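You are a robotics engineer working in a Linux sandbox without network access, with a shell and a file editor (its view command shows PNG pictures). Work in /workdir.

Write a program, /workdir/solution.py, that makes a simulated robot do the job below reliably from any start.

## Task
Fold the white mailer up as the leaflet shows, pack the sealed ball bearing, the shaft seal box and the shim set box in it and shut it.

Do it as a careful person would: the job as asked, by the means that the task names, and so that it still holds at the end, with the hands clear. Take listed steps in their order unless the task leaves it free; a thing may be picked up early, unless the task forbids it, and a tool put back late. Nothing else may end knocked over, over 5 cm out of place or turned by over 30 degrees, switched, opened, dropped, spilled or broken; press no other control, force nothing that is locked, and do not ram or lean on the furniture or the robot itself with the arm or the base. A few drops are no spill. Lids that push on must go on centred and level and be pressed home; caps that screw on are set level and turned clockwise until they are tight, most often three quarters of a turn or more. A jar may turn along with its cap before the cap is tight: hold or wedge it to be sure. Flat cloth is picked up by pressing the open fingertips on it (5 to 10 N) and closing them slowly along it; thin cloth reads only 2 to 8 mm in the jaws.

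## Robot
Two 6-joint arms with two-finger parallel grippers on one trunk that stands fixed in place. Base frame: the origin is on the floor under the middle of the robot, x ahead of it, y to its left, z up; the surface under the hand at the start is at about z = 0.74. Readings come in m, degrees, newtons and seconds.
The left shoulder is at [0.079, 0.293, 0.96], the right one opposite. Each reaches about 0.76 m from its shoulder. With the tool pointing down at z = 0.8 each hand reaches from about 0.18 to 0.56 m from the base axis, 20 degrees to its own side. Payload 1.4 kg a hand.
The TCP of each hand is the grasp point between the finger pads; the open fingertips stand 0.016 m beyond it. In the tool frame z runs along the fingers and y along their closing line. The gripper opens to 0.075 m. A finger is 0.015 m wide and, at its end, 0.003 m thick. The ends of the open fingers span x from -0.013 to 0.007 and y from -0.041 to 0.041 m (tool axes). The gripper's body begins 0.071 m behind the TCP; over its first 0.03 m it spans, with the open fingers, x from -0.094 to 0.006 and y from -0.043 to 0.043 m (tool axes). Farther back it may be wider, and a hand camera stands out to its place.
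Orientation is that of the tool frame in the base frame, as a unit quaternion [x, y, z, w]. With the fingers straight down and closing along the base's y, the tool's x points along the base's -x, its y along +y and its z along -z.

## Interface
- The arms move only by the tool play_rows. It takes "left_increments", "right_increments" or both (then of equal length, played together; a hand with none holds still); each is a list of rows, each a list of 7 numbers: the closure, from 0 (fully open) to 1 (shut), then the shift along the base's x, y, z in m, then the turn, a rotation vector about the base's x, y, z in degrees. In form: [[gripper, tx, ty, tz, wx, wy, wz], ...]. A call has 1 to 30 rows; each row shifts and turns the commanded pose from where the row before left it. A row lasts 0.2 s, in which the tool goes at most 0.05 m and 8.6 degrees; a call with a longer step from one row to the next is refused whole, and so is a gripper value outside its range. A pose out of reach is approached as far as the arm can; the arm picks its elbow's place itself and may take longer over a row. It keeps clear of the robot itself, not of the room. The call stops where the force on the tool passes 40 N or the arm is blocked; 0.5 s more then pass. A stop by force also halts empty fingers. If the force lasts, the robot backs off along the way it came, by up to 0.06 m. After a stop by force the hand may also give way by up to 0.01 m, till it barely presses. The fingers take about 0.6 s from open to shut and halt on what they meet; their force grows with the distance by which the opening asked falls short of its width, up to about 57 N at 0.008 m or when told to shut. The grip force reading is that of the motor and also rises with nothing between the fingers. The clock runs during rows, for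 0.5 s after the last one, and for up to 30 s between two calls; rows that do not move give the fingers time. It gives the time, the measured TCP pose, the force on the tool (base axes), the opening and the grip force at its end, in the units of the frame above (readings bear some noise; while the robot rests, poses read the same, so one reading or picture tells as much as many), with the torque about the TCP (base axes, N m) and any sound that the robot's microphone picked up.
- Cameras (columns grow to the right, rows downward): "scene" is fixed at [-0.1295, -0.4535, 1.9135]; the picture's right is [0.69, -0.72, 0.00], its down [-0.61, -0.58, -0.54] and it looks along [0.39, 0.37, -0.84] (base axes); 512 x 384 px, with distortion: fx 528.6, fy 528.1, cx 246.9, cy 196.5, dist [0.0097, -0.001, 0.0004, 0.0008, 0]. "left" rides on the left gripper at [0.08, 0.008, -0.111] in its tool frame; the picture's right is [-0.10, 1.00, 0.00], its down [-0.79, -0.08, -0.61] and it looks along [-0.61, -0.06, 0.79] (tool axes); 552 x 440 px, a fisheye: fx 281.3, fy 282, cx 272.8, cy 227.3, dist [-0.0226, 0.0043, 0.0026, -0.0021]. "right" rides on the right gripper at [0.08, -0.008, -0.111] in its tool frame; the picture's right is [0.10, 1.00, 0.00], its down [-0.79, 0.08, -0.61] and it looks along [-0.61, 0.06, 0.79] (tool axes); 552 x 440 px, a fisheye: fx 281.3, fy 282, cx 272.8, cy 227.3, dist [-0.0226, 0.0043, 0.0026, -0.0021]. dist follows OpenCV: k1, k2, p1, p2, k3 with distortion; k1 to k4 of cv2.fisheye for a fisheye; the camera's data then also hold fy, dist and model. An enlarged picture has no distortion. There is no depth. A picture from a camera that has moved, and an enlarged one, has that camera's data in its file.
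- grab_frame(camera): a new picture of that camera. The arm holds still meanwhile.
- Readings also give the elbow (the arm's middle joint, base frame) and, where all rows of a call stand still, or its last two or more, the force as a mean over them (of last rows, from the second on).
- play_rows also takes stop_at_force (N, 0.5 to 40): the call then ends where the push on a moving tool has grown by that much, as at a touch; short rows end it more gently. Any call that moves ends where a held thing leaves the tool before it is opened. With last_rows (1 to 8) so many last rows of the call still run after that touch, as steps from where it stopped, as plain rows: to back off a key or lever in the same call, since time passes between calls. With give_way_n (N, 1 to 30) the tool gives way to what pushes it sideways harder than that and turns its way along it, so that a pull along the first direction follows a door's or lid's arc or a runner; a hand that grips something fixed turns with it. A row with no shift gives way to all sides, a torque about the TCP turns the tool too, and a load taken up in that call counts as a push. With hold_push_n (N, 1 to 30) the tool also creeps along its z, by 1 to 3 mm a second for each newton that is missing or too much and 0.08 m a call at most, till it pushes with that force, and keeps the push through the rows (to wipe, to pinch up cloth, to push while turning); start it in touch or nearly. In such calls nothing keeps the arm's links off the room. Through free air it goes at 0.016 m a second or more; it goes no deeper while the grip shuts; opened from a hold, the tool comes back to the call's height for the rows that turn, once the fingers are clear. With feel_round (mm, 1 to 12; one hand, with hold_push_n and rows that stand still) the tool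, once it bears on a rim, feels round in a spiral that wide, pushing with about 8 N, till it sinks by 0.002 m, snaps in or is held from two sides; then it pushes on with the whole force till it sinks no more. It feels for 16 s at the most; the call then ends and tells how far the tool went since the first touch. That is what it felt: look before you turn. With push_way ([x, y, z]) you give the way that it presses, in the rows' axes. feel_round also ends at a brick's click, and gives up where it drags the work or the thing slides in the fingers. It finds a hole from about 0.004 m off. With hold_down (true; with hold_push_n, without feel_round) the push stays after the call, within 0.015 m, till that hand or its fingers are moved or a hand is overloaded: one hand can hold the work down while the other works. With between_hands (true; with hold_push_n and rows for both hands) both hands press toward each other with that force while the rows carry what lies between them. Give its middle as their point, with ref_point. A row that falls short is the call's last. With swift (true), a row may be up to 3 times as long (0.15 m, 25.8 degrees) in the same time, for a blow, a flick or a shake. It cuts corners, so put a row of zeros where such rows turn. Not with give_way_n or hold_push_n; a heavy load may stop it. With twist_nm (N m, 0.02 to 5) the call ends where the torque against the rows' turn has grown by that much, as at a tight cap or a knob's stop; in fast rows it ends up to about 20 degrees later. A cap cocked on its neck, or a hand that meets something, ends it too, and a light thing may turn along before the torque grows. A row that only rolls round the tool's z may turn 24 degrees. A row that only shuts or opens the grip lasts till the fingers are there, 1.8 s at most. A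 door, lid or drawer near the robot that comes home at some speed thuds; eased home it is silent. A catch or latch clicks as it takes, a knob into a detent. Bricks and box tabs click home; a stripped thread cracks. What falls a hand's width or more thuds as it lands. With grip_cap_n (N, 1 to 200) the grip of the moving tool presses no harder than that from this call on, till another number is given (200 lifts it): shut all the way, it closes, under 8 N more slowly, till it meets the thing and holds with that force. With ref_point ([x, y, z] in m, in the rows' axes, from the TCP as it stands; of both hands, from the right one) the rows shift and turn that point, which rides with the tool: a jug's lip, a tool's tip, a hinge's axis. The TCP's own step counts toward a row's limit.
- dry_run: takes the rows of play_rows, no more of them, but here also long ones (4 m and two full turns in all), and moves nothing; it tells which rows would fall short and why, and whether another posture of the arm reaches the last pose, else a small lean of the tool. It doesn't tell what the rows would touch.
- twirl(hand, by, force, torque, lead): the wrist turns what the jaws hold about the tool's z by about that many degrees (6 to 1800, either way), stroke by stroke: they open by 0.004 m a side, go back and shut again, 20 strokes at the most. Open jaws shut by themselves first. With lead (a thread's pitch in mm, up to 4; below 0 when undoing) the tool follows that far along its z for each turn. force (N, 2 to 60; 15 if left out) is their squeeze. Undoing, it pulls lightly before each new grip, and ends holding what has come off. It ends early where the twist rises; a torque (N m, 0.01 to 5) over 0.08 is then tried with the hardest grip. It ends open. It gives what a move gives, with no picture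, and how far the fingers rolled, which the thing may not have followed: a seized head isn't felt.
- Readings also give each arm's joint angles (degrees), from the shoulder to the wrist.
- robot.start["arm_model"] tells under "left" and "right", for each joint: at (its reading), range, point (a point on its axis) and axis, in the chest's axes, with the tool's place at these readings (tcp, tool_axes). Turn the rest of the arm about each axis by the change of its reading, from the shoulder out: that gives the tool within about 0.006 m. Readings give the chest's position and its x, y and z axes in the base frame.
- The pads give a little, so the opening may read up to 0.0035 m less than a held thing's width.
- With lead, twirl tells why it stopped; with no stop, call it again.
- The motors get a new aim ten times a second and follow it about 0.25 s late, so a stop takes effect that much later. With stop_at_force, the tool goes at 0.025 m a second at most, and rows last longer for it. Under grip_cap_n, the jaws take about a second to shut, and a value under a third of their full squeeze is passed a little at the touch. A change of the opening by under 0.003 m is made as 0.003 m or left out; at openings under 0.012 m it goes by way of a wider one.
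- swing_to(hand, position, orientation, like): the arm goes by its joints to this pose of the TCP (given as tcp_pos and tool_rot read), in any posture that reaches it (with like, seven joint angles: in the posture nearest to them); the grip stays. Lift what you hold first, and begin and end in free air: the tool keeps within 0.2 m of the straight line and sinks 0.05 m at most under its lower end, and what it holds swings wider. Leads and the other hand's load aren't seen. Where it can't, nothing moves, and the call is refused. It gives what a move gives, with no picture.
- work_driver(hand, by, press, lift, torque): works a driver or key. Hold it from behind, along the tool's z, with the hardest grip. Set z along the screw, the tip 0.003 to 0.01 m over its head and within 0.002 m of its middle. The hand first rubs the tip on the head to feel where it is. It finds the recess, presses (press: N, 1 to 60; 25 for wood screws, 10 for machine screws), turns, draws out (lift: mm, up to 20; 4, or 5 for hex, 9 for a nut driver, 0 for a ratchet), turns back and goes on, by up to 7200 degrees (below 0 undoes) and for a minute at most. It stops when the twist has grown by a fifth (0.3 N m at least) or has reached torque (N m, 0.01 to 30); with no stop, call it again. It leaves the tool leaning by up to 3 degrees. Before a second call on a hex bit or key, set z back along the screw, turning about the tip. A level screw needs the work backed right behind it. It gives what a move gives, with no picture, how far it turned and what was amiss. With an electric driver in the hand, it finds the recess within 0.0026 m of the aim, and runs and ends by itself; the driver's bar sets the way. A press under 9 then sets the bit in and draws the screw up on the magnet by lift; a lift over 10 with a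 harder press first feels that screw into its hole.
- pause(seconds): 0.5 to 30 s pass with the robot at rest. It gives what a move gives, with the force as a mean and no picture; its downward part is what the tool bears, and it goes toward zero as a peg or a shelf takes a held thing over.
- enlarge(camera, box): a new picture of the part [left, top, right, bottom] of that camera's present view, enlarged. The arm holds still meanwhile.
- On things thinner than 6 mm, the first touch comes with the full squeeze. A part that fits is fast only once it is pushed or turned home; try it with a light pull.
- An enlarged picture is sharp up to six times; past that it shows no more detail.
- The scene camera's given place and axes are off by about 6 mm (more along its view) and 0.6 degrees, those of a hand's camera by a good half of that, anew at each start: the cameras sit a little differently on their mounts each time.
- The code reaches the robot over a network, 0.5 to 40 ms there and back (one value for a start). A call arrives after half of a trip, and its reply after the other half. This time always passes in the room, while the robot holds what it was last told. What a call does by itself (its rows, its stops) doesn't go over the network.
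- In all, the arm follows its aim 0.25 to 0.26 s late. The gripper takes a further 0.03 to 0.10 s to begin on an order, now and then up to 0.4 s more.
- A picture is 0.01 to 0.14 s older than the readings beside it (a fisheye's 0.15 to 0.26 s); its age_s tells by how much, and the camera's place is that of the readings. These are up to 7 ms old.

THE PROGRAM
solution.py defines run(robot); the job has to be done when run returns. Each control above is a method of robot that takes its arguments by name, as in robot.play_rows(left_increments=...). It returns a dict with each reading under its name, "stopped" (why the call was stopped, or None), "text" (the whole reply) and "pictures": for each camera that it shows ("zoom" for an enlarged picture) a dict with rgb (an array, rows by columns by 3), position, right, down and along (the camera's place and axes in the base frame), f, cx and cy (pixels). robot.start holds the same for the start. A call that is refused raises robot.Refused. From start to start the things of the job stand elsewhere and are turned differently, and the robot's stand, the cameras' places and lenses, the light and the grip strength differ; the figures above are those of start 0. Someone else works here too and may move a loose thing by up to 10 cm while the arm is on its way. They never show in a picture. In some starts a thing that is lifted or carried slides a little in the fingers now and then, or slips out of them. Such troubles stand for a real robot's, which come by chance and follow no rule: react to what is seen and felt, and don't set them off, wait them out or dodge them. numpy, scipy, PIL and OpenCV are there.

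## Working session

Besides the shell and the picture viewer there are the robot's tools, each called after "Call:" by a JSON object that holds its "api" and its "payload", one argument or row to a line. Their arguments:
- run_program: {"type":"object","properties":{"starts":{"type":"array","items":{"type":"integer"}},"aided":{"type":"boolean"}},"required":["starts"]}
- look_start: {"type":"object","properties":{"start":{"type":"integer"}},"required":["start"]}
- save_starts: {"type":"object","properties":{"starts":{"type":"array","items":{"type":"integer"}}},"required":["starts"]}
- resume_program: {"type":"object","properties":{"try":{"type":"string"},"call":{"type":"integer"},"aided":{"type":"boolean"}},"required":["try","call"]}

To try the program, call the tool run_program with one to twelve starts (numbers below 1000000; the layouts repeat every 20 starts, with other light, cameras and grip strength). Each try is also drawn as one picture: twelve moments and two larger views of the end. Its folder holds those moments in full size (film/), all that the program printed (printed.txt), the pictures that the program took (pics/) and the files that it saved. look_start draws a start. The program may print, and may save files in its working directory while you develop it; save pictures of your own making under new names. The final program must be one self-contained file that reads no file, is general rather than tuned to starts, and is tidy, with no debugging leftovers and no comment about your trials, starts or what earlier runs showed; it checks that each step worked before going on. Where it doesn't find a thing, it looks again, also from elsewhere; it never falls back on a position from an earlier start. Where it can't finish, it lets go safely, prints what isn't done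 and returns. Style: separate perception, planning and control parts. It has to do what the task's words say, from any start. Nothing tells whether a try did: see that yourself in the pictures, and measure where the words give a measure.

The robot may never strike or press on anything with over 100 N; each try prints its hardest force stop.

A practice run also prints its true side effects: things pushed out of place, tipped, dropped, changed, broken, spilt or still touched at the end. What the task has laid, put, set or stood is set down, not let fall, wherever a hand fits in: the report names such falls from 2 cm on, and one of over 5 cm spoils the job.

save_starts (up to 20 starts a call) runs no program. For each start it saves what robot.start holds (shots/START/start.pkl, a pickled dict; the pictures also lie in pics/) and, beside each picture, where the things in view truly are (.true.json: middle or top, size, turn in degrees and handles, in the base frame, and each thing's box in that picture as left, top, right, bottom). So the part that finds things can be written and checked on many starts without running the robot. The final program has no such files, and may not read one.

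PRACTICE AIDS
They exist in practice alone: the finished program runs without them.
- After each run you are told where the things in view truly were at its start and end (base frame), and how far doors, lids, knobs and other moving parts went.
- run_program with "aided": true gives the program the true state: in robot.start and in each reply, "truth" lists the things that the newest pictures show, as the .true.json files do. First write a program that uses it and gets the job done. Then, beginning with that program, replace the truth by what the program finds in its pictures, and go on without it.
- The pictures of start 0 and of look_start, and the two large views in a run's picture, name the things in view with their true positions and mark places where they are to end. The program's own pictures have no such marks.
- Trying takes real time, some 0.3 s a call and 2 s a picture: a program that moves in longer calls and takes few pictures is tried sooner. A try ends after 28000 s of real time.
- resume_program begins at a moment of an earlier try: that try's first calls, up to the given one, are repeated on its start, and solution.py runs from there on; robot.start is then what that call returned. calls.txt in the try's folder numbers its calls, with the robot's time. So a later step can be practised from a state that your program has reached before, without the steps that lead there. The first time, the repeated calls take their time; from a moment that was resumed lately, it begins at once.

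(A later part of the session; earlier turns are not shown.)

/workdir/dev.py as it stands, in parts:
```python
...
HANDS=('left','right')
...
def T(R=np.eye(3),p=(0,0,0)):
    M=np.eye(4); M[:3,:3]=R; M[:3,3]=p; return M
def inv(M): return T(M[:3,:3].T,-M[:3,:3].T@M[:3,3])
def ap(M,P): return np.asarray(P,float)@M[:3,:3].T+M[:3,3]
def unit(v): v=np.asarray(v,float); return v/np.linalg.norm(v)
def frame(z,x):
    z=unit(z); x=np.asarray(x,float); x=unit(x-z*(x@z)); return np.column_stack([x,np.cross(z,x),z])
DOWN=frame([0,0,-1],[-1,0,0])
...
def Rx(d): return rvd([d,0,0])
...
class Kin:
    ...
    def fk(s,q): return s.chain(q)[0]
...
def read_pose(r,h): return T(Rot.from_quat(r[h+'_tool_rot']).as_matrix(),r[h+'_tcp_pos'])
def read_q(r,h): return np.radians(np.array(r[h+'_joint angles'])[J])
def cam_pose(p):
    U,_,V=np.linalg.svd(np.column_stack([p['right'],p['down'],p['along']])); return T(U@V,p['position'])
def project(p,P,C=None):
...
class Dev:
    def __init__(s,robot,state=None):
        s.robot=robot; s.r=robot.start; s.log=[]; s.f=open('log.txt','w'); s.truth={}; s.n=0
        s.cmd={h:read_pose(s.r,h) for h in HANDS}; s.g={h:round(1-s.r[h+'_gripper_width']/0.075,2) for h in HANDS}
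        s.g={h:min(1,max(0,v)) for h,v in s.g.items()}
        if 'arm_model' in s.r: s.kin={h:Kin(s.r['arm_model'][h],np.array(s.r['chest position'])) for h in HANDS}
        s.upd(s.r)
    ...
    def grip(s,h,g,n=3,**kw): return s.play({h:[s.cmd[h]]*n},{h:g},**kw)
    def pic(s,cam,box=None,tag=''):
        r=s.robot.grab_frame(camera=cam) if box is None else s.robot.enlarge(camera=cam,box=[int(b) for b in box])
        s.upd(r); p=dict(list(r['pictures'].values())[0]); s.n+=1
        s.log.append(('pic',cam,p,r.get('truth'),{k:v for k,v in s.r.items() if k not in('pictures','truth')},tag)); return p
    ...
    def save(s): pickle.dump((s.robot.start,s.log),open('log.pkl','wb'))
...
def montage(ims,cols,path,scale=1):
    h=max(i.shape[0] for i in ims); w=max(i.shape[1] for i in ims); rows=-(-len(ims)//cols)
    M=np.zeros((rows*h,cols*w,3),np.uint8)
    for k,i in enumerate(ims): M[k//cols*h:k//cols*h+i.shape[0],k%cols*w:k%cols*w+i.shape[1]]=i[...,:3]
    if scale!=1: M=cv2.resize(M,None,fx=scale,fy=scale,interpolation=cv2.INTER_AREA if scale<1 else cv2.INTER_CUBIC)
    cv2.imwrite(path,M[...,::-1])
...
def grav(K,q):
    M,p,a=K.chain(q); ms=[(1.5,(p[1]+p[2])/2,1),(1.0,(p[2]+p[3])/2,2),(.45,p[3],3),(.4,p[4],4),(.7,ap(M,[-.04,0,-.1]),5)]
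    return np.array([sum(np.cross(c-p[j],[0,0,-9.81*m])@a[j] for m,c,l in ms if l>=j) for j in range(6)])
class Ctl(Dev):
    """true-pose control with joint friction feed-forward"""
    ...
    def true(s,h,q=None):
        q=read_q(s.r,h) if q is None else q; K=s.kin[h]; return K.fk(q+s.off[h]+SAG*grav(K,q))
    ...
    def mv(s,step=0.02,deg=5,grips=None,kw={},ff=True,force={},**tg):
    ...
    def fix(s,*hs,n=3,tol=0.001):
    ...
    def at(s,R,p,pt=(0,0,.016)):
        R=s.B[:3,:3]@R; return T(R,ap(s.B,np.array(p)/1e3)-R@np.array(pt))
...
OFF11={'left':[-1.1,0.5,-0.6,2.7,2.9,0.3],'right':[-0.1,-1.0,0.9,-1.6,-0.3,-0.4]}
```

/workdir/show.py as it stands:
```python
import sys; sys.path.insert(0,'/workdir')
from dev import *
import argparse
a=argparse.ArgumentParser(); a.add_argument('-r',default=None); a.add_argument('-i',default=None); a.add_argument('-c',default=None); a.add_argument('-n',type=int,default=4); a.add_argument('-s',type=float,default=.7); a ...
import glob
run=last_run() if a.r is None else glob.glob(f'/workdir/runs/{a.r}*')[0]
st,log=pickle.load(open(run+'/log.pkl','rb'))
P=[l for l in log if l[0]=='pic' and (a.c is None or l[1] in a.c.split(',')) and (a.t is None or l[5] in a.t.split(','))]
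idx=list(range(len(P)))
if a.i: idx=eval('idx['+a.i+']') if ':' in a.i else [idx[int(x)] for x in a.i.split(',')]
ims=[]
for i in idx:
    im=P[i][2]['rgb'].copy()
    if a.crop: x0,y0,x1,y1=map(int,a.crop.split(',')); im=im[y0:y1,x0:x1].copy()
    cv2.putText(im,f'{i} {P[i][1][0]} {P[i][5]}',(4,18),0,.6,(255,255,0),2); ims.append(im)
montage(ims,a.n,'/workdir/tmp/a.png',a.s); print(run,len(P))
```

```bash
cd /workdir && python3 - <<'E'
import pickle,glob,cv2,numpy as np
from dev import *
for r in sorted(glob.glob('runs/*')):
    try: st,log=pickle.load(open(r+'/log.pkl','rb'))
    except Exception as e: print(r,e); continue
    print(r,[(l[1],l[2]['rgb'].shape[:2],l[5]) for l in log if l[0]=='pic'][:6])
E
ls runs/002_start7/pics runs/003_start11/pics
```

```text
runs/002_start7 [Errno 2] No such file or directory: 'runs/002_start7/log.pkl'
runs/003_start11 [Errno 2] No such file or directory: 'runs/003_start11/log.pkl'
runs/004_start5 [('scene', (384, 512), ''), ('scene', (384, 512), 'geo'), ('scene', (384, 512), 'geo'), ('scene', (384, 512), 'geo'), ('scene', (384, 512), 'geo'), ('scene', (384, 512), 'geo')]
runs/005_start11 [('right', (440, 552), 'full'), ('right', (552, 552), 'geo'), ('right', (552, 552), 'geo'), ('right', (552, 552), 'geo'), ('right', (552, 552), 'geo'), ('right', (552, 552), 'geo')]
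runs/006_start11 [('right', (440, 552), 'in'), ('right', (440, 552), 'in'), ('right', (440, 552), 'in'), ('right', (440, 552), 'in'), ('right', (440, 552), 'in'), ('right', (440, 552), 'in')]
runs/007_start11 [('right', (440, 552), 'in'), ('right', (440, 552), 'up3'), ('right', (440, 552), 'up6'), ('right', (440, 552), 'up10'), ('right', (440, 552), 'up15'), ('right', (440, 552), 'up20')]
runs/008_start11 [('right', (440, 552), 'in 5 15'), ('right', (440, 552), 'up'), ('right', (440, 552), 'off'), ('right', (440, 552), 'in 15 15'), ('right', (440, 552), 'up'), ('right', (440, 552), 'off')]
runs/009_start11 [('right', (440, 552), 'in'), ('right', (440, 552), 'up'), ('right', (440, 552), 'up'), ('right', (440, 552), 'rel'), ('right', (440, 552), 'fold90'), ('right', (440, 552), 'rel')]
runs/010_start11 [('right', (440, 552), 'in'), ('right', (440, 552), 'up'), ('right', (440, 552), 'up'), ('right', (440, 552), 'rel'), ('right', (440, 552), 'fold90'), ('right', (440, 552), 'rel')]
runs/011_start11 []
runs/012_start11 [('right', (440, 552), 'in'), ('right', (440, 552), 'up'), ('right', (440, 552), 'up'), ('right', (440, 552), 'rel'), ('right', (440, 552), 'fold90'), ('right', (440, 552), 'rel')]
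runs/013_start11 [('right', (440, 552), 'up'), ('right', (440, 552), 'rel'), ('right', (440, 552), 'fold70'), ('right', (440, 552), 'rel'), ('right', (440, 552), 'wait'), ('right', (440, 552), 'fold90')]
runs/014_start11 [('right', (440, 552), 'up'), ('right', (440, 552), 'up'), ('right', (440, 552), 'rel'), ('right', (440, 552), 'fold70'), ('right', (440, 552), 'rel'), ('right', (440, 552), 'wait')]
runs/002_start7/pics:
000_left.json
000_left.png
000_right.json
000_right.png
000_scene.json
000_scene.png
001_zoom.json
001_zoom.png
002_zoom.json
002_zoom.png
003_zoom.json
003_zoom.png
004_zoom.json
004_zoom.png
005_zoom.json
005_zoom.png
006_zoom.json
006_zoom.png
007_zoom.json
007_zoom.png

runs/003_start11/pics:
000_left.json
000_left.png
000_right.json
000_right.png
000_scene.json
000_scene.png
027_left.json
027_left.png
028_zoom.json
028_zoom.png
```

View /workdir/runs/014_start11/film.png

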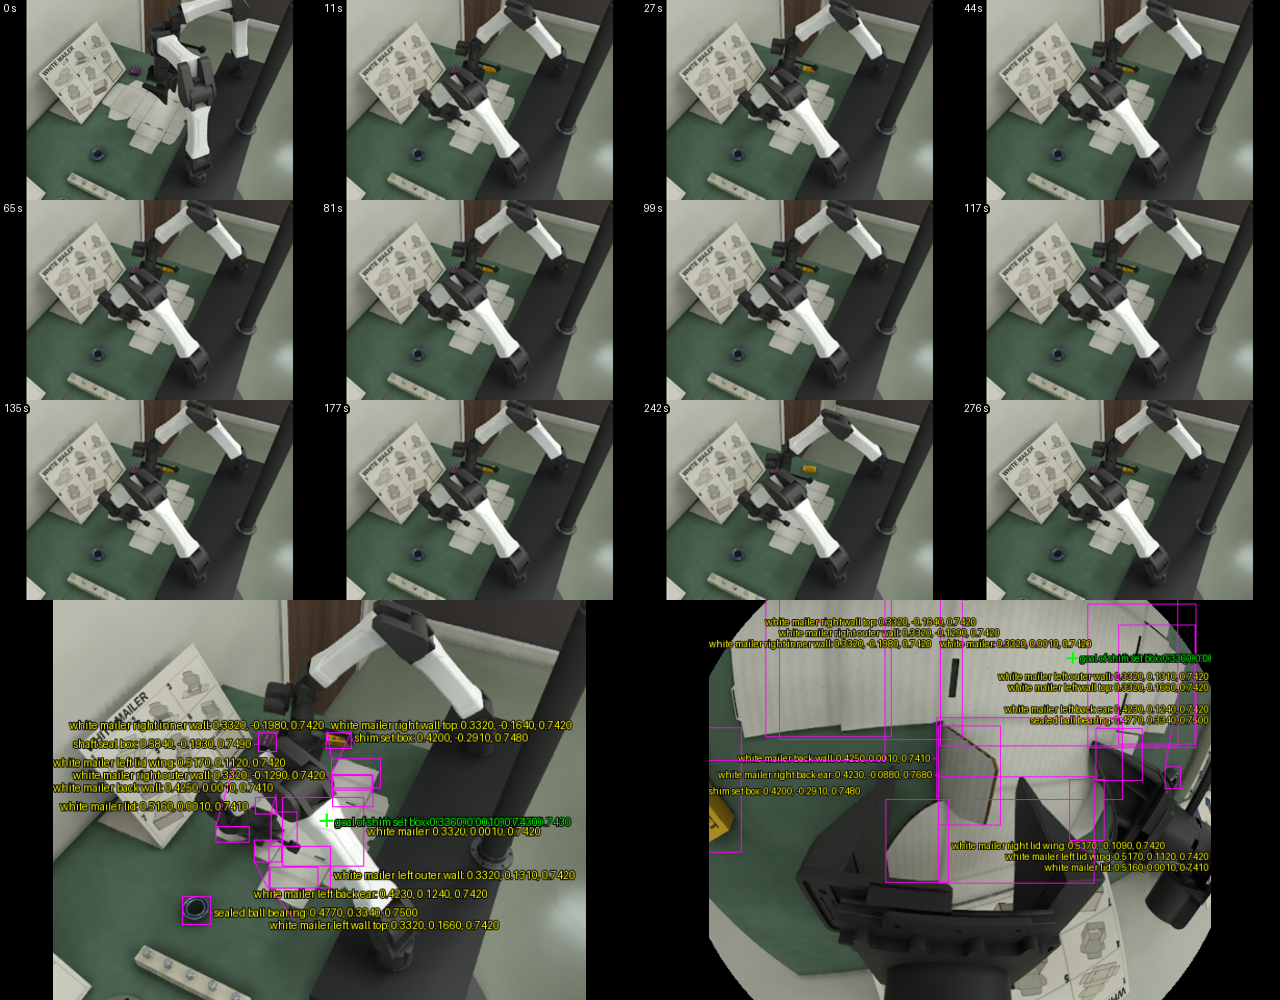

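```bash
cd /workdir && head -8 runs/014_start11/calls.txt | cut -c1-200; tail -4 runs/014_start11/calls.txt| cut -c1-200; python3 - <<'E'
import cv2,numpy as np
from dev import montage
ims=[cv2.imread(f)[...,::-1] for f in ['runs/003_start11/pics/027_left.png','runs/003_start11/pics/028_zoom.png']]
montage(ims,2,'tmp/a.png')
import pickle
st=pickle.load(open('shots/11/start.pkl','rb'))
print(st['arm_model']['right'])
E
```

```text
1 3.3 s play_rows
2 4.4 s play_rows
3 5.5 s play_rows
4 6.5 s play_rows
5 7.4 s play_rows
6 8.3 s play_rows
7 9.5 s play_rows
8 10.7 s play_rows
68 245.3 s play_rows
69 245.3 s grab_frame
70 275.9 s pause
71 275.9 s grab_frame
{'at': [31.01, 15.39, 0.0, 93.96, 70.11, 89.25, 30.25], 'range': [[-148.0, 173.0], [-88.0, 118.0], [0.0, 0.0], [2.0, 175.0], [-88.0, 88.0], [2.0, 178.0], [-118.0, 118.0]], 'point': [[0.06, -0.3, -0.0409], [0.0771, -0.2897, 0.0], [0.0771, -0.2897, 0.0], [0.1372, -0.2536, 0.2545], [0.3523, -0.1243, 0.23], [0.3868, -0.1036, 0.1564], [0.353, -0.1234, 0.1207]], 'axis': [[0.0, 0.0, 1.0], [-0.5151, 0.8571, 0.0], [0.0, 0.0, 0.0], [-0.5151, 0.8571, 0.0], [-0.5151, 0.8571, 0.0], [-0.8571, -0.5151, -0.0095], [0.0014, 0.0162, -0.9999]], 'slides': [False, False, False, False, False, False, False], 'tcp': [0.3092, -0.1218, -0.0104], 'tool_axes': [[-0.9999, -0.0133, -0.0016], [-0.0133, 0.9998, 0.0161], [0.0014, 0.0162, -0.9999]]}
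```

View /workdir/tmp/a.png

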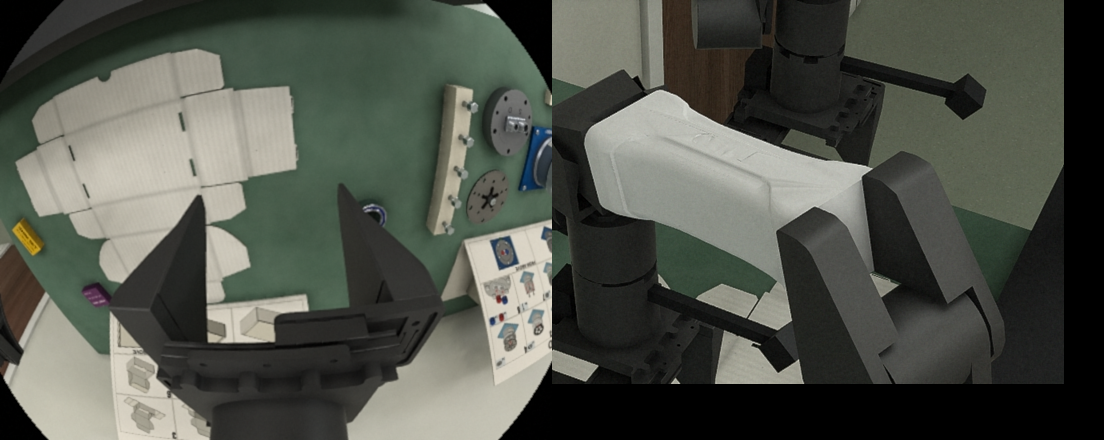

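```bash
cd /workdir && cat > solution.py <<'E'
import sys; sys.path.insert(0,'/workdir')
from dev import *
def run(robot):
    d=Ctl(robot,OFF11)
    try: shape(d); exp(d)
    finally: d.save()
def shape(d):
    d.mv(left=T(Rx(-15)@DOWN,[.36,.2,.95]))
    P=np.array([.42,-.02,.84]); cam=ap(d.true('left'),[.08,.008,-.111]); ray=unit(P+[0,-.03,.04]-cam)
    z=unit(np.array([0,0,-1.])+ray*ray[2])
    for tag,R,g in (('side',frame(z,np.cross(-ray,z)),1),('front',frame(z,ray),1),('front_open',frame(z,ray),0)):
        d.mv(right=T(R,P),grips={'right':g}); d.grip('right',g)
        p=d.pic('left',tag=tag); c=project(p,ap(d.true('right'),[-.02,0,-.07]))
        d.pic('left',[max(0,c[0]-130),max(0,c[1]-130),c[0]+130,c[1]+130],tag=tag)
    d.mv(right=T(DOWN,[.42,-.15,.86]))
def exp(d):
    RL=Rx(-40)@DOWN
    lo=(0,-0.0375,0.016); d.pt['right']=np.array(lo)
    RR=Rx(12)@DOWN
    U=88
    d.mv(left=d.at(RL,[80,70,30]),right=d.at(RR,[U,-162,30],lo),grips={'left':1})
    d.mv(left=d.at(RL,[80,70,8]),right=d.at(RR,[U,-162,8],lo),step=.01)
    d.fix('left','right')
    d.mv(left=d.at(RL,[80,70,2]),step=.004); d.mv(left=d.at(RL,[80,70,2]),force={'left':[0,0,-12]})
    def arc(a,r): return [U,-94.8-r*np.cos(np.radians(a)),r*np.sin(np.radians(a))+1.3]
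    for k in range(4):
        d.mv(right=[d.at(RR,[U,-164,6],lo),d.at(RR,[U,-164,-1.5],lo)],step=.004)
        d.mv(right=d.at(RR,[U,-151,-1],lo),force={'right':[0,7,0]},step=.003)
        d.mv(right=[d.at(RR,arc(a,57.5),lo) for a in range(5,61,5)],step=.005,force={'right':[0,5,0]})
        d.st(f'up','right',lo,'right')
        if d.truth['right back ear']['now']>30: break
        d.mv(right=d.at(RR,[U,-165,30],lo),force={'right':[0,0,0]})
    d.mv(right=[d.at(RR,[U,-150,30],lo)],step=.01,force={'right':[0,0,0]})
    d.mv(right=[d.at(RR,[U,-150,5],lo)],step=.01)
    d.st(f'rel','right',lo,'right')
    RR=Rx(20)@DOWN
    P=[d.at(RR,arc(b,42),lo) for b in range(10,131,10)]
    for hold in (0,0,5,10,30,60,120,240):
        t0=time.time()
        d.mv(right=P,step=.015)
        for i in range(-(-hold//30)): d.robot.pause(seconds=min(30,hold))
        d.st(f'fold hold {hold}','right',lo,'right')
        d.mv(right=P[::-1][:-2],step=.015)
        d.st(f'rel {time.time()-t0:.0f}s','right',lo,'right')
    # reverse bend with the closed gripper
    d.mv(right=d.at(RR,[U,-140,80],lo),step=.015)
    tp=(0,0,.016); d.pt['right']=np.array(tp)
    d.mv(right=d.at(DOWN,[U,-80,80]),grips={'right':1}); d.grip('right',1)
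    for a in (50,25,3):
        P=[d.at(DOWN,arc(b,42)) for b in range(110,a-1,-5)]
        d.mv(right=P,step=.015); d.st(f'back {a}','right',tp,'right')
        d.mv(right=P[::-1],step=.015); d.st(f'rel','right',tp,'right')
    d.robot.pause(seconds=30); d.st(f'wait','right',tp,'right')
E
```

```text
(no output)
```

Call:
{"api": "run_program", "payload": {
  "starts": [11],
  "aided": true
}}

```text
start 11: the program ran to its end; ended at 619 s after 94 calls; force stops 0; side effects: kit mailer back is still touched; picture: runs/015_start11/film.png
truly, at the start (base frame, m): white mailer middle [0.331, -0.001, 0.741], turned -90.0 degrees; sealed ball bearing middle [0.477, 0.334, 0.75], turned -121.0 degrees; white mailer inside top [0.335, -0.001, 0.743], turned -90.0 degrees; shaft seal box middle [0.584, -0.193, 0.749], turned -78.0 degrees; shim set box middle [0.42, -0.291, 0.748], turned 17.0 degrees; white mailer right outer wall middle [0.331, -0.131, 0.741], turned to 0.0 degrees (shut 90.0, open 0.0); white mailer right wall top middle [0.331, -0.166, 0.741], turned to 0.0 degrees (shut 90.0, open 0.0); white mailer right front ear middle [0.239, -0.123, 0.741], turned to -0.0 degrees (shut 90.0, open 0.0); white mailer right inner wall middle [0.331, -0.2, 0.741], turned to 0.0 degrees (shut 90.0, open 0.0); white mailer right back ear middle [0.423, -0.123, 0.741], turned to 0.0 degrees (shut 90.0, open 0.0); white mailer left front ear middle [0.24, 0.122, 0.741], turned to -0.0 degrees (shut 90.0, open 0.0); white mailer front wall middle [0.238, -0.001, 0.741], turned to 0.0 degrees (shut 90.0, open 0.0); white mailer left outer wall middle [0.331, 0.129, 0.741], turned to 0.0 degrees (shut 90.0, open 0.0); white mailer left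 wall top middle [0.331, 0.164, 0.741], turned to 0.0 degrees (shut 90.0, open 0.0); white mailer back wall middle [0.424, -0.001, 0.741], turned to -0.0 degrees (shut 90.0, open 0.0); white mailer left inner wall middle [0.332, 0.198, 0.741], turned to 0.0 degrees (shut 90.0, open 0.0)
truly, at the end (base frame, m): white mailer middle [0.331, -0.001, 0.742], turned -90.0 degrees; sealed ball bearing middle [0.477, 0.334, 0.75], turned -121.0 degrees; white mailer inside top [0.335, -0.001, 0.743], turned -90.0 degrees; shaft seal box middle [0.584, -0.193, 0.749], turned -78.0 degrees; shim set box middle [0.42, -0.291, 0.748], turned 17.0 degrees; white mailer right back ear middle [0.423, -0.12, 0.756], turned to 30.8 degrees (shut 90.0, open 0.0); white mailer left back ear middle [0.423, 0.121, 0.742], turned to 0.0 degrees (shut 90.0, open 0.0); white mailer back wall middle [0.424, -0.001, 0.741], turned to -0.0 degrees (shut 90.0, open 0.0); white mailer left outer wall middle [0.331, 0.129, 0.742], turned to 0.0 degrees (shut 90.0, open 0.0); white mailer left lid wing middle [0.516, 0.109, 0.742], turned to 0.0 degrees (shut 90.0, open 0.0); white mailer right lid wing middle [0.516, -0.112, 0.742], turned to 0.0 degrees (shut 90.0, open 0.0); white mailer right outer wall middle [0.331, -0.131, 0.742], turned to -0.0 degrees (shut 90.0, open 0.0); white mailer lid middle [0.515, -0.001, 0.741], turned to 0.0 degrees (shut 90.0, open 0.0); white mailer left wall top middle [0.331, 0.164, 0.742], turned to -0.0 degrees (shut 90.0, open 0.0); white mailer right wall top middle [0.331, -0.166, 0.742], turned to -0.0 degrees (shut 90.0, open 0.0); white mailer left inner wall middle [0.331, 0.198, 0.742], turned to 0.0 degrees (shut 90.0, open 0.0)
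truly, parts that move: white mailer right outer wall turns from 90 (shut) to 0 (open) degrees: 0 at the start, 0 to 0 on the way, -0 at the end; white mailer right wall top turns from 90 (shut) to 0 (open) degrees: 0 at the start, 0 to 0 on the way, -0 at the end; white mailer right front ear turns from 90 (shut) to 0 (open) degrees: -0 at the start, -0 to -0 on the way, -0 at the end; white mailer right inner wall turns from 90 (shut) to 0 (open) degrees: 0 at the start, 0 to 0 on the way, 0 at the end; white mailer right back ear turns from 90 (shut) to 0 (open) degrees: 0 at the start, 0 to 124.7 on the way, 30.8 at the end; white mailer left front ear turns from 90 (shut) to 0 (open) degrees: -0 at the start, -0 to -0 on the way, -0 at the end; white mailer front wall turns from 90 (shut) to 0 (open) degrees: 0 at the start, 0 to 0 on the way, 0 at the end; white mailer left outer wall turns from 90 (shut) to 0 (open) degrees: 0 at the start, 0 to 0 on the way, 0 at the end
```

```bash
cd /workdir; cat $(ls -d runs/* | tail -1)/log.txt | cut -c1-130; python3 show.py -i 1,3,5 -n 3 -s 1
```

```text
up r tip [  89.3 -115.7   53.3] goal [  88. -124.   51.] F [-1.7 -3.4  3.1] w 0.075 RBE=67 box [0.331, -0.001, 0.742] -90.0 t0
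rel r tip [  86.7 -149.9    5.9] goal [  88. -150.    5.] F [1.3 1.3 0.2] w 0.075 RBE=31 box [0.331, -0.001, 0.742] -90.0 t0
fold hold 0 r tip [ 88.7 -74.3  33.5] goal [ 88. -68.  33.] F [-1.9 -2.8  0.3] w 0.075 RBE=124 box [0.331, -0.001, 0.742] -90.0 t0
rel 10s r tip [  85.3 -132.5   19.1] goal [  88. -131.   22.] F [0.9 0.6 0.7] w 0.075 RBE=63 box [0.331, -0.001, 0.742] -90.0 t0
fold hold 0 r tip [ 89.  -73.3  34.4] goal [ 88. -68.  33.] F [-1.9 -2.5  0.7] w 0.075 RBE=124 box [0.331, -0.001, 0.742] -90.0 t0
rel 9s r tip [  85.2 -132.8   18.8] goal [  88. -131.   22.] F [0.  0.7 0.9] w 0.075 RBE=66 box [0.331, -0.001, 0.742] -90.0 t0
fold hold 5 r tip [ 89.4 -72.8  34.7] goal [ 88. -68.  33.] F [-3.  -1.1  1.5] w 0.075 RBE=124 box [0.331, -0.001, 0.742] -90.0 t0
rel 16s r tip [  85.  -132.6   20.4] goal [  88. -131.   22.] F [ 0.9 -0.1  0.1] w 0.075 RBE=73 box [0.331, -0.001, 0.742] -90.0 t
fold hold 10 r tip [ 90.1 -72.9  34.8] goal [ 88. -68.  33.] F [-2.8 -1.6  0.5] w 0.075 RBE=124 box [0.331, -0.001, 0.742] -90.0 t
rel 22s r tip [  86.3 -131.5   21.7] goal [  88. -131.   22.] F [0.7 0.5 1.6] w 0.075 RBE=73 box [0.331, -0.001, 0.742] -90.0 t0
fold hold 30 r tip [ 89.  -72.   34.8] goal [ 88. -68.  33.] F [-1.8 -2.9  0.5] w 0.075 RBE=125 box [0.331, -0.001, 0.742] -90.0 t
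rel 44s r tip [  86.8 -133.6   20.4] goal [  88. -131.   22.] F [-0.5  0.2  0.8] w 0.075 RBE=74 box [0.331, -0.001, 0.742] -90.0 t
fold hold 60 r tip [ 88.8 -73.2  35.2] goal [ 88. -68.  33.] F [-3.2 -1.8  1. ] w 0.075 RBE=124 box [0.331, -0.001, 0.742] -90.0 t
rel 89s r tip [  82.8 -132.8   17.9] goal [  88. -131.   22.] F [1.2 1.2 0.3] w 0.075 RBE=74 box [0.331, -0.001, 0.742] -90.0 t0
fold hold 120 r tip [ 90.4 -72.1  35. ] goal [ 88. -68.  33.] F [-3.  -1.7  1.2] w 0.075 RBE=124 box [0.331, -0.001, 0.742] -90.0 
rel 167s r tip [  84.2 -133.6   20.4] goal [  88. -131.   22.] F [0.  0.2 0.5] w 0.075 RBE=74 box [0.331, -0.001, 0.742] -90.0 t0
fold hold 240 r tip [ 88.5 -73.5  35. ] goal [ 88. -68.  33.] F [-2.1 -1.7  0.6] w 0.075 RBE=124 box [0.331, -0.001, 0.742] -90.0 
rel 300s r tip [  85.9 -134.    21.1] goal [  88. -131.   22.] F [0.9 0.2 0.7] w 0.075 RBE=74 box [0.331, -0.001, 0.742] -90.0 t0
back 50 r tip [  86.8 -121.8   29.6] goal [  88. -122.   33.] F [3.4 1.6 0.3] w 0.0 RBE=44 box [0.331, -0.001, 0.742] -90.0 t0
rel r tip [ 90.2 -84.1  40.9] goal [ 88. -80.  41.] F [-2.6 -2.   0.3] w 0.0 RBE=59 box [0.331, -0.001, 0.742] -90.0 t0
back 25 r tip [  86.6 -133.5   16.8] goal [  88. -133.   19.] F [0.5 1.  0.9] w 0.0 RBE=21 box [0.331, -0.001, 0.742] -90.0 t0
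rel r tip [ 91.4 -82.6  40.1] goal [ 88. -80.  41.] F [-2.2 -0.8 -0.7] w 0.0 RBE=44 box [0.331, -0.001, 0.742] -90.0 t0
back 3 r tip [  88.  -137.4    7.9] goal [  88. -137.    5.] F [-0.6  0.8  1.4] w 0.0 RBE=8 box [0.331, -0.001, 0.742] -90.0 t0
rel r tip [ 92.  -83.4  40.6] goal [ 88. -80.  41.] F [-2.6 -1.9  1.2] w 0.0 RBE=31 box [0.331, -0.001, 0.742] -90.0 t0
wait r tip [ 92.  -83.4  40.6] goal [ 88. -80.  41.] F [-2.6 -1.9  1.2] w 0.0 RBE=31 box [0.331, -0.001, 0.742] -90.0 t0
/workdir/runs/015_start11 31
```

View /workdir/tmp/a.png

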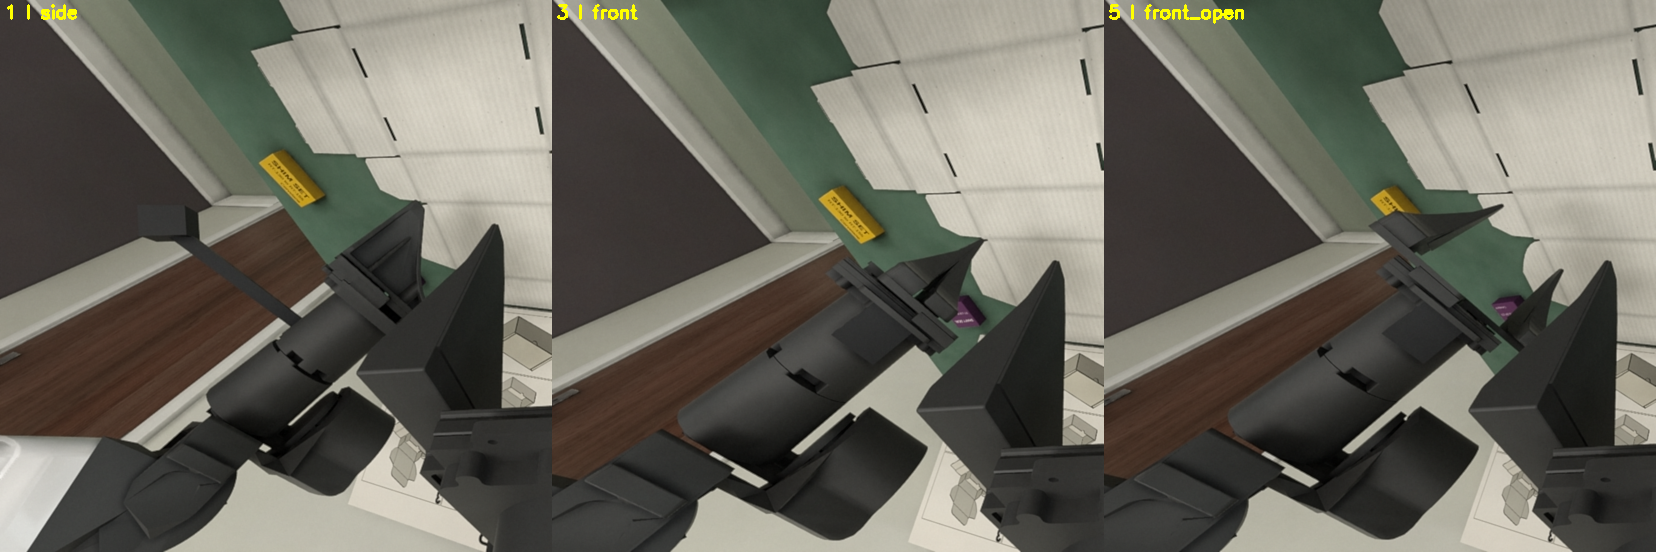

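```bash
cd /workdir
cat > tmp/hand.py <<'E'
import sys; sys.path.insert(0,'/workdir')
from dev import *
st,log=pickle.load(open('/workdir/runs/015_start11/log.pkl','rb'))
P=[l for l in log if l[0]=='pic']
K={h:Kin(st['arm_model'][h],np.array(st['chest position'])) for h in HANDS}
def true(r,h):
    q=read_q(r,h); return K[h].fk(q+np.radians(OFF11[h])+SAG*grav(K[h],q))
ims=[]
for i,ax in ((1,0),(3,1),(5,1)):
    _,_,p,_,r,tag=P[i]
    C=true(r,'left')@inv(read_pose(r,'left'))@cam_pose(p); M=true(r,'right')
    s=2.5; a=np.arange(-110,110,1/s); z=np.arange(-230,30,1/s); A,Z=np.meshgrid(a,z); X=np.zeros(A.shape+(3,)); X[...,ax]=A/1e3; X[...,2]=Z/1e3
    uv=project(p,ap(M,X),C).astype(np.float32); im=cv2.remap(p['rgb'],uv[...,0],uv[...,1],cv2.INTER_CUBIC)
    im=(255*(im/255.)**.55).astype(np.uint8)
    for v in range(-100,101,20):
        cv2.line(im,(int((v+110)*s),0),(int((v+110)*s),999),(255,0,0),1); cv2.putText(im,str(v),(int((v+110)*s)+2,12),0,.35,(255,255,0))
    for v in range(-220,21,20):
        cv2.line(im,(0,int((v+230)*s)),(999,int((v+230)*s)),(255,0,0),1); cv2.putText(im,str(v),(2,int((v+230)*s)-2),0,.35,(255,255,0))
    ims.append(im); print(ap(inv(M),C[:3,3]))
montage(ims,3,'/workdir/tmp/a.png')
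E
python3 tmp/hand.py
```

```text
[ 0.0111  0.3574 -0.0493]
[-0.3611  0.0183 -0.0518]
[-0.3612  0.0156 -0.0517]
```

View /workdir/tmp/a.png

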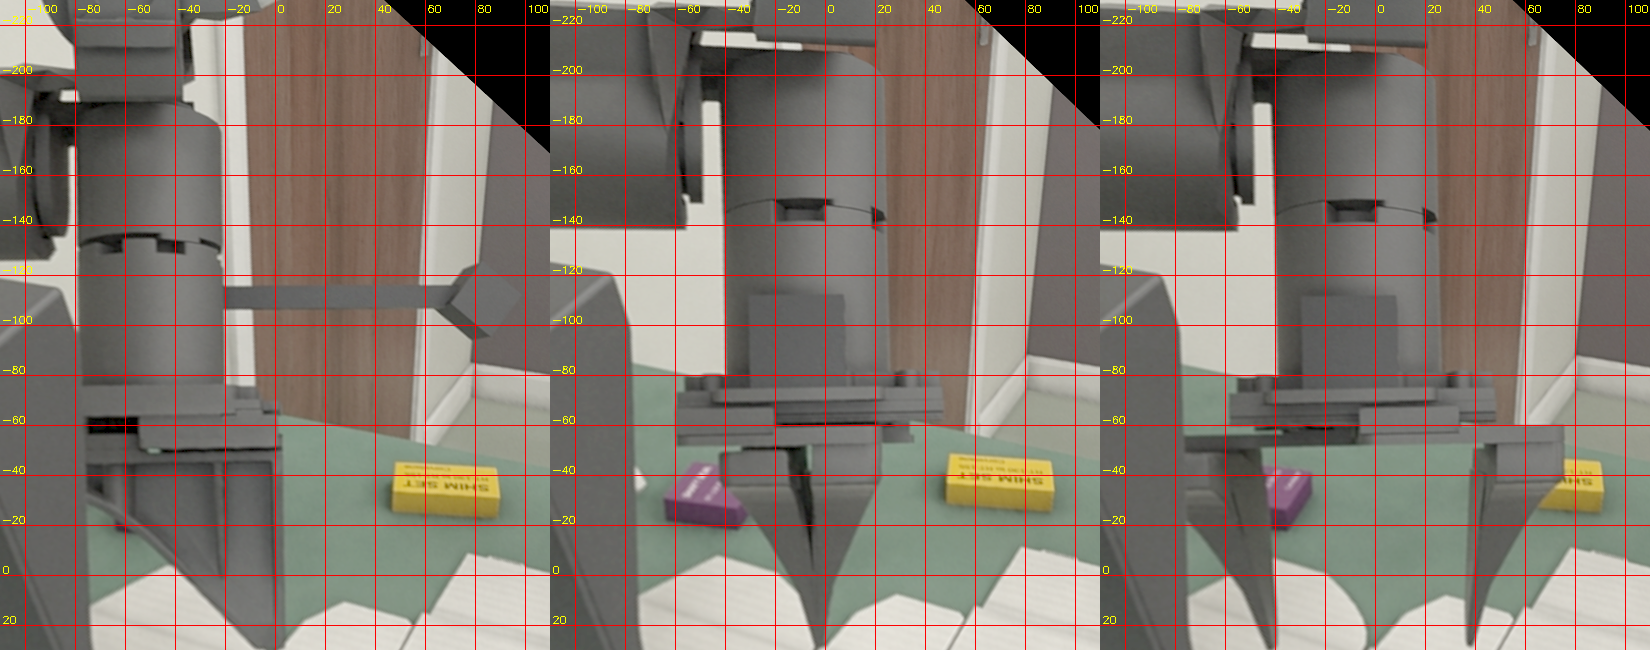

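```bash
cd /workdir
python3 -c "
import mujoco; print(mujoco.__version__)
import os
for gl in ('egl','osmesa'):
    import subprocess,sys
    r=subprocess.run([sys.executable,'-c','import mujoco;m=mujoco.MjModel.from_xml_string(\"<mujoco/>\");r=mujoco.Renderer(m);print(\"ok\")'],env=dict(os.environ,MUJOCO_GL=gl),capture_output=True,text=True); print(gl,r.stdout,r.stderr[-200:])
"; python3 -c "import numba" ; python3 -c "import matplotlib; print('mpl')"; nproc; free -g | head -2; python3 - <<'E'
import pickle
st,log=pickle.load(open('/workdir/runs/015_start11/log.pkl','rb'))
print(log[0][1]['text'])
E
```

```text
3.10.0
egl  ine 87, in <module>
    raw_eglQueryString = _p.PLATFORM.EGL.eglQueryString
                         ^^^^^^^^^^^^^^^^^^^^^^^^^^^^^^
AttributeError: 'NoneType' object has no attribute 'eglQueryString'

osmesa  line 4, in <module>
    _error_checker = _ErrorChecker( _p, _p.GL.glGetError )
                                        ^^^^^^^^^^^^^^^^
AttributeError: 'NoneType' object has no attribute 'glGetError'

2
               total        used        free      shared  buff/cache   available
Mem:               3           0           3           0           0           3
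time: 2.1
left_tcp_pos: [0.3656, 0.187, 0.9502]
left_tool_rot: [0.006, 0.988, -0.153, 0.018]
left_wrist_force: [-1.8, -0.7, -1.2]
left_wrist_torque: [0.01, 0.07, 0.04]
left_gripper_width: 0.075
left_grasp_force: 0.1
left_joint angles: [10.4, 15.9, 0.0, 94.8, 64.1, 73.1, 10.5]
left_elbow: [0.151, 0.2831, 1.214]
right_tcp_pos: [0.3093, -0.1218, 0.9496]
right_tool_rot: [-0.007, 1.0, 0.008, 0.001]
right_wrist_force: [0.6, 0.2, -0.2]
right_wrist_torque: [-0.01, -0.02, -0.02]
right_gripper_width: 0.075
right_grasp_force: 0.0
right_joint angles: [31.0, 15.4, 0.0, 94.0, 70.1, 89.2, 30.2]
right_elbow: [0.137, -0.2541, 1.2149]
left joints allow a turn about the tool's z of: [130.0, -110.0]
chest position: [0.0002, -0.0002, 0.96]
chest axes: [[1.0, 0.0, 0.0], [0.0, 1.0, 0.0], [0.0, 0.0, 1.0]]Traceback (most recent call last):
  File "<string>", line 1, in <module>
    import numba
ModuleNotFoundError: No module named 'numba'
Traceback (most recent call last):
  File "<string>", line 1, in <module>
    import matplotlib; print('mpl')
    ^^^^^^^^^^^^^^^^^
ModuleNotFoundError: No module named 'matplotlib'
```

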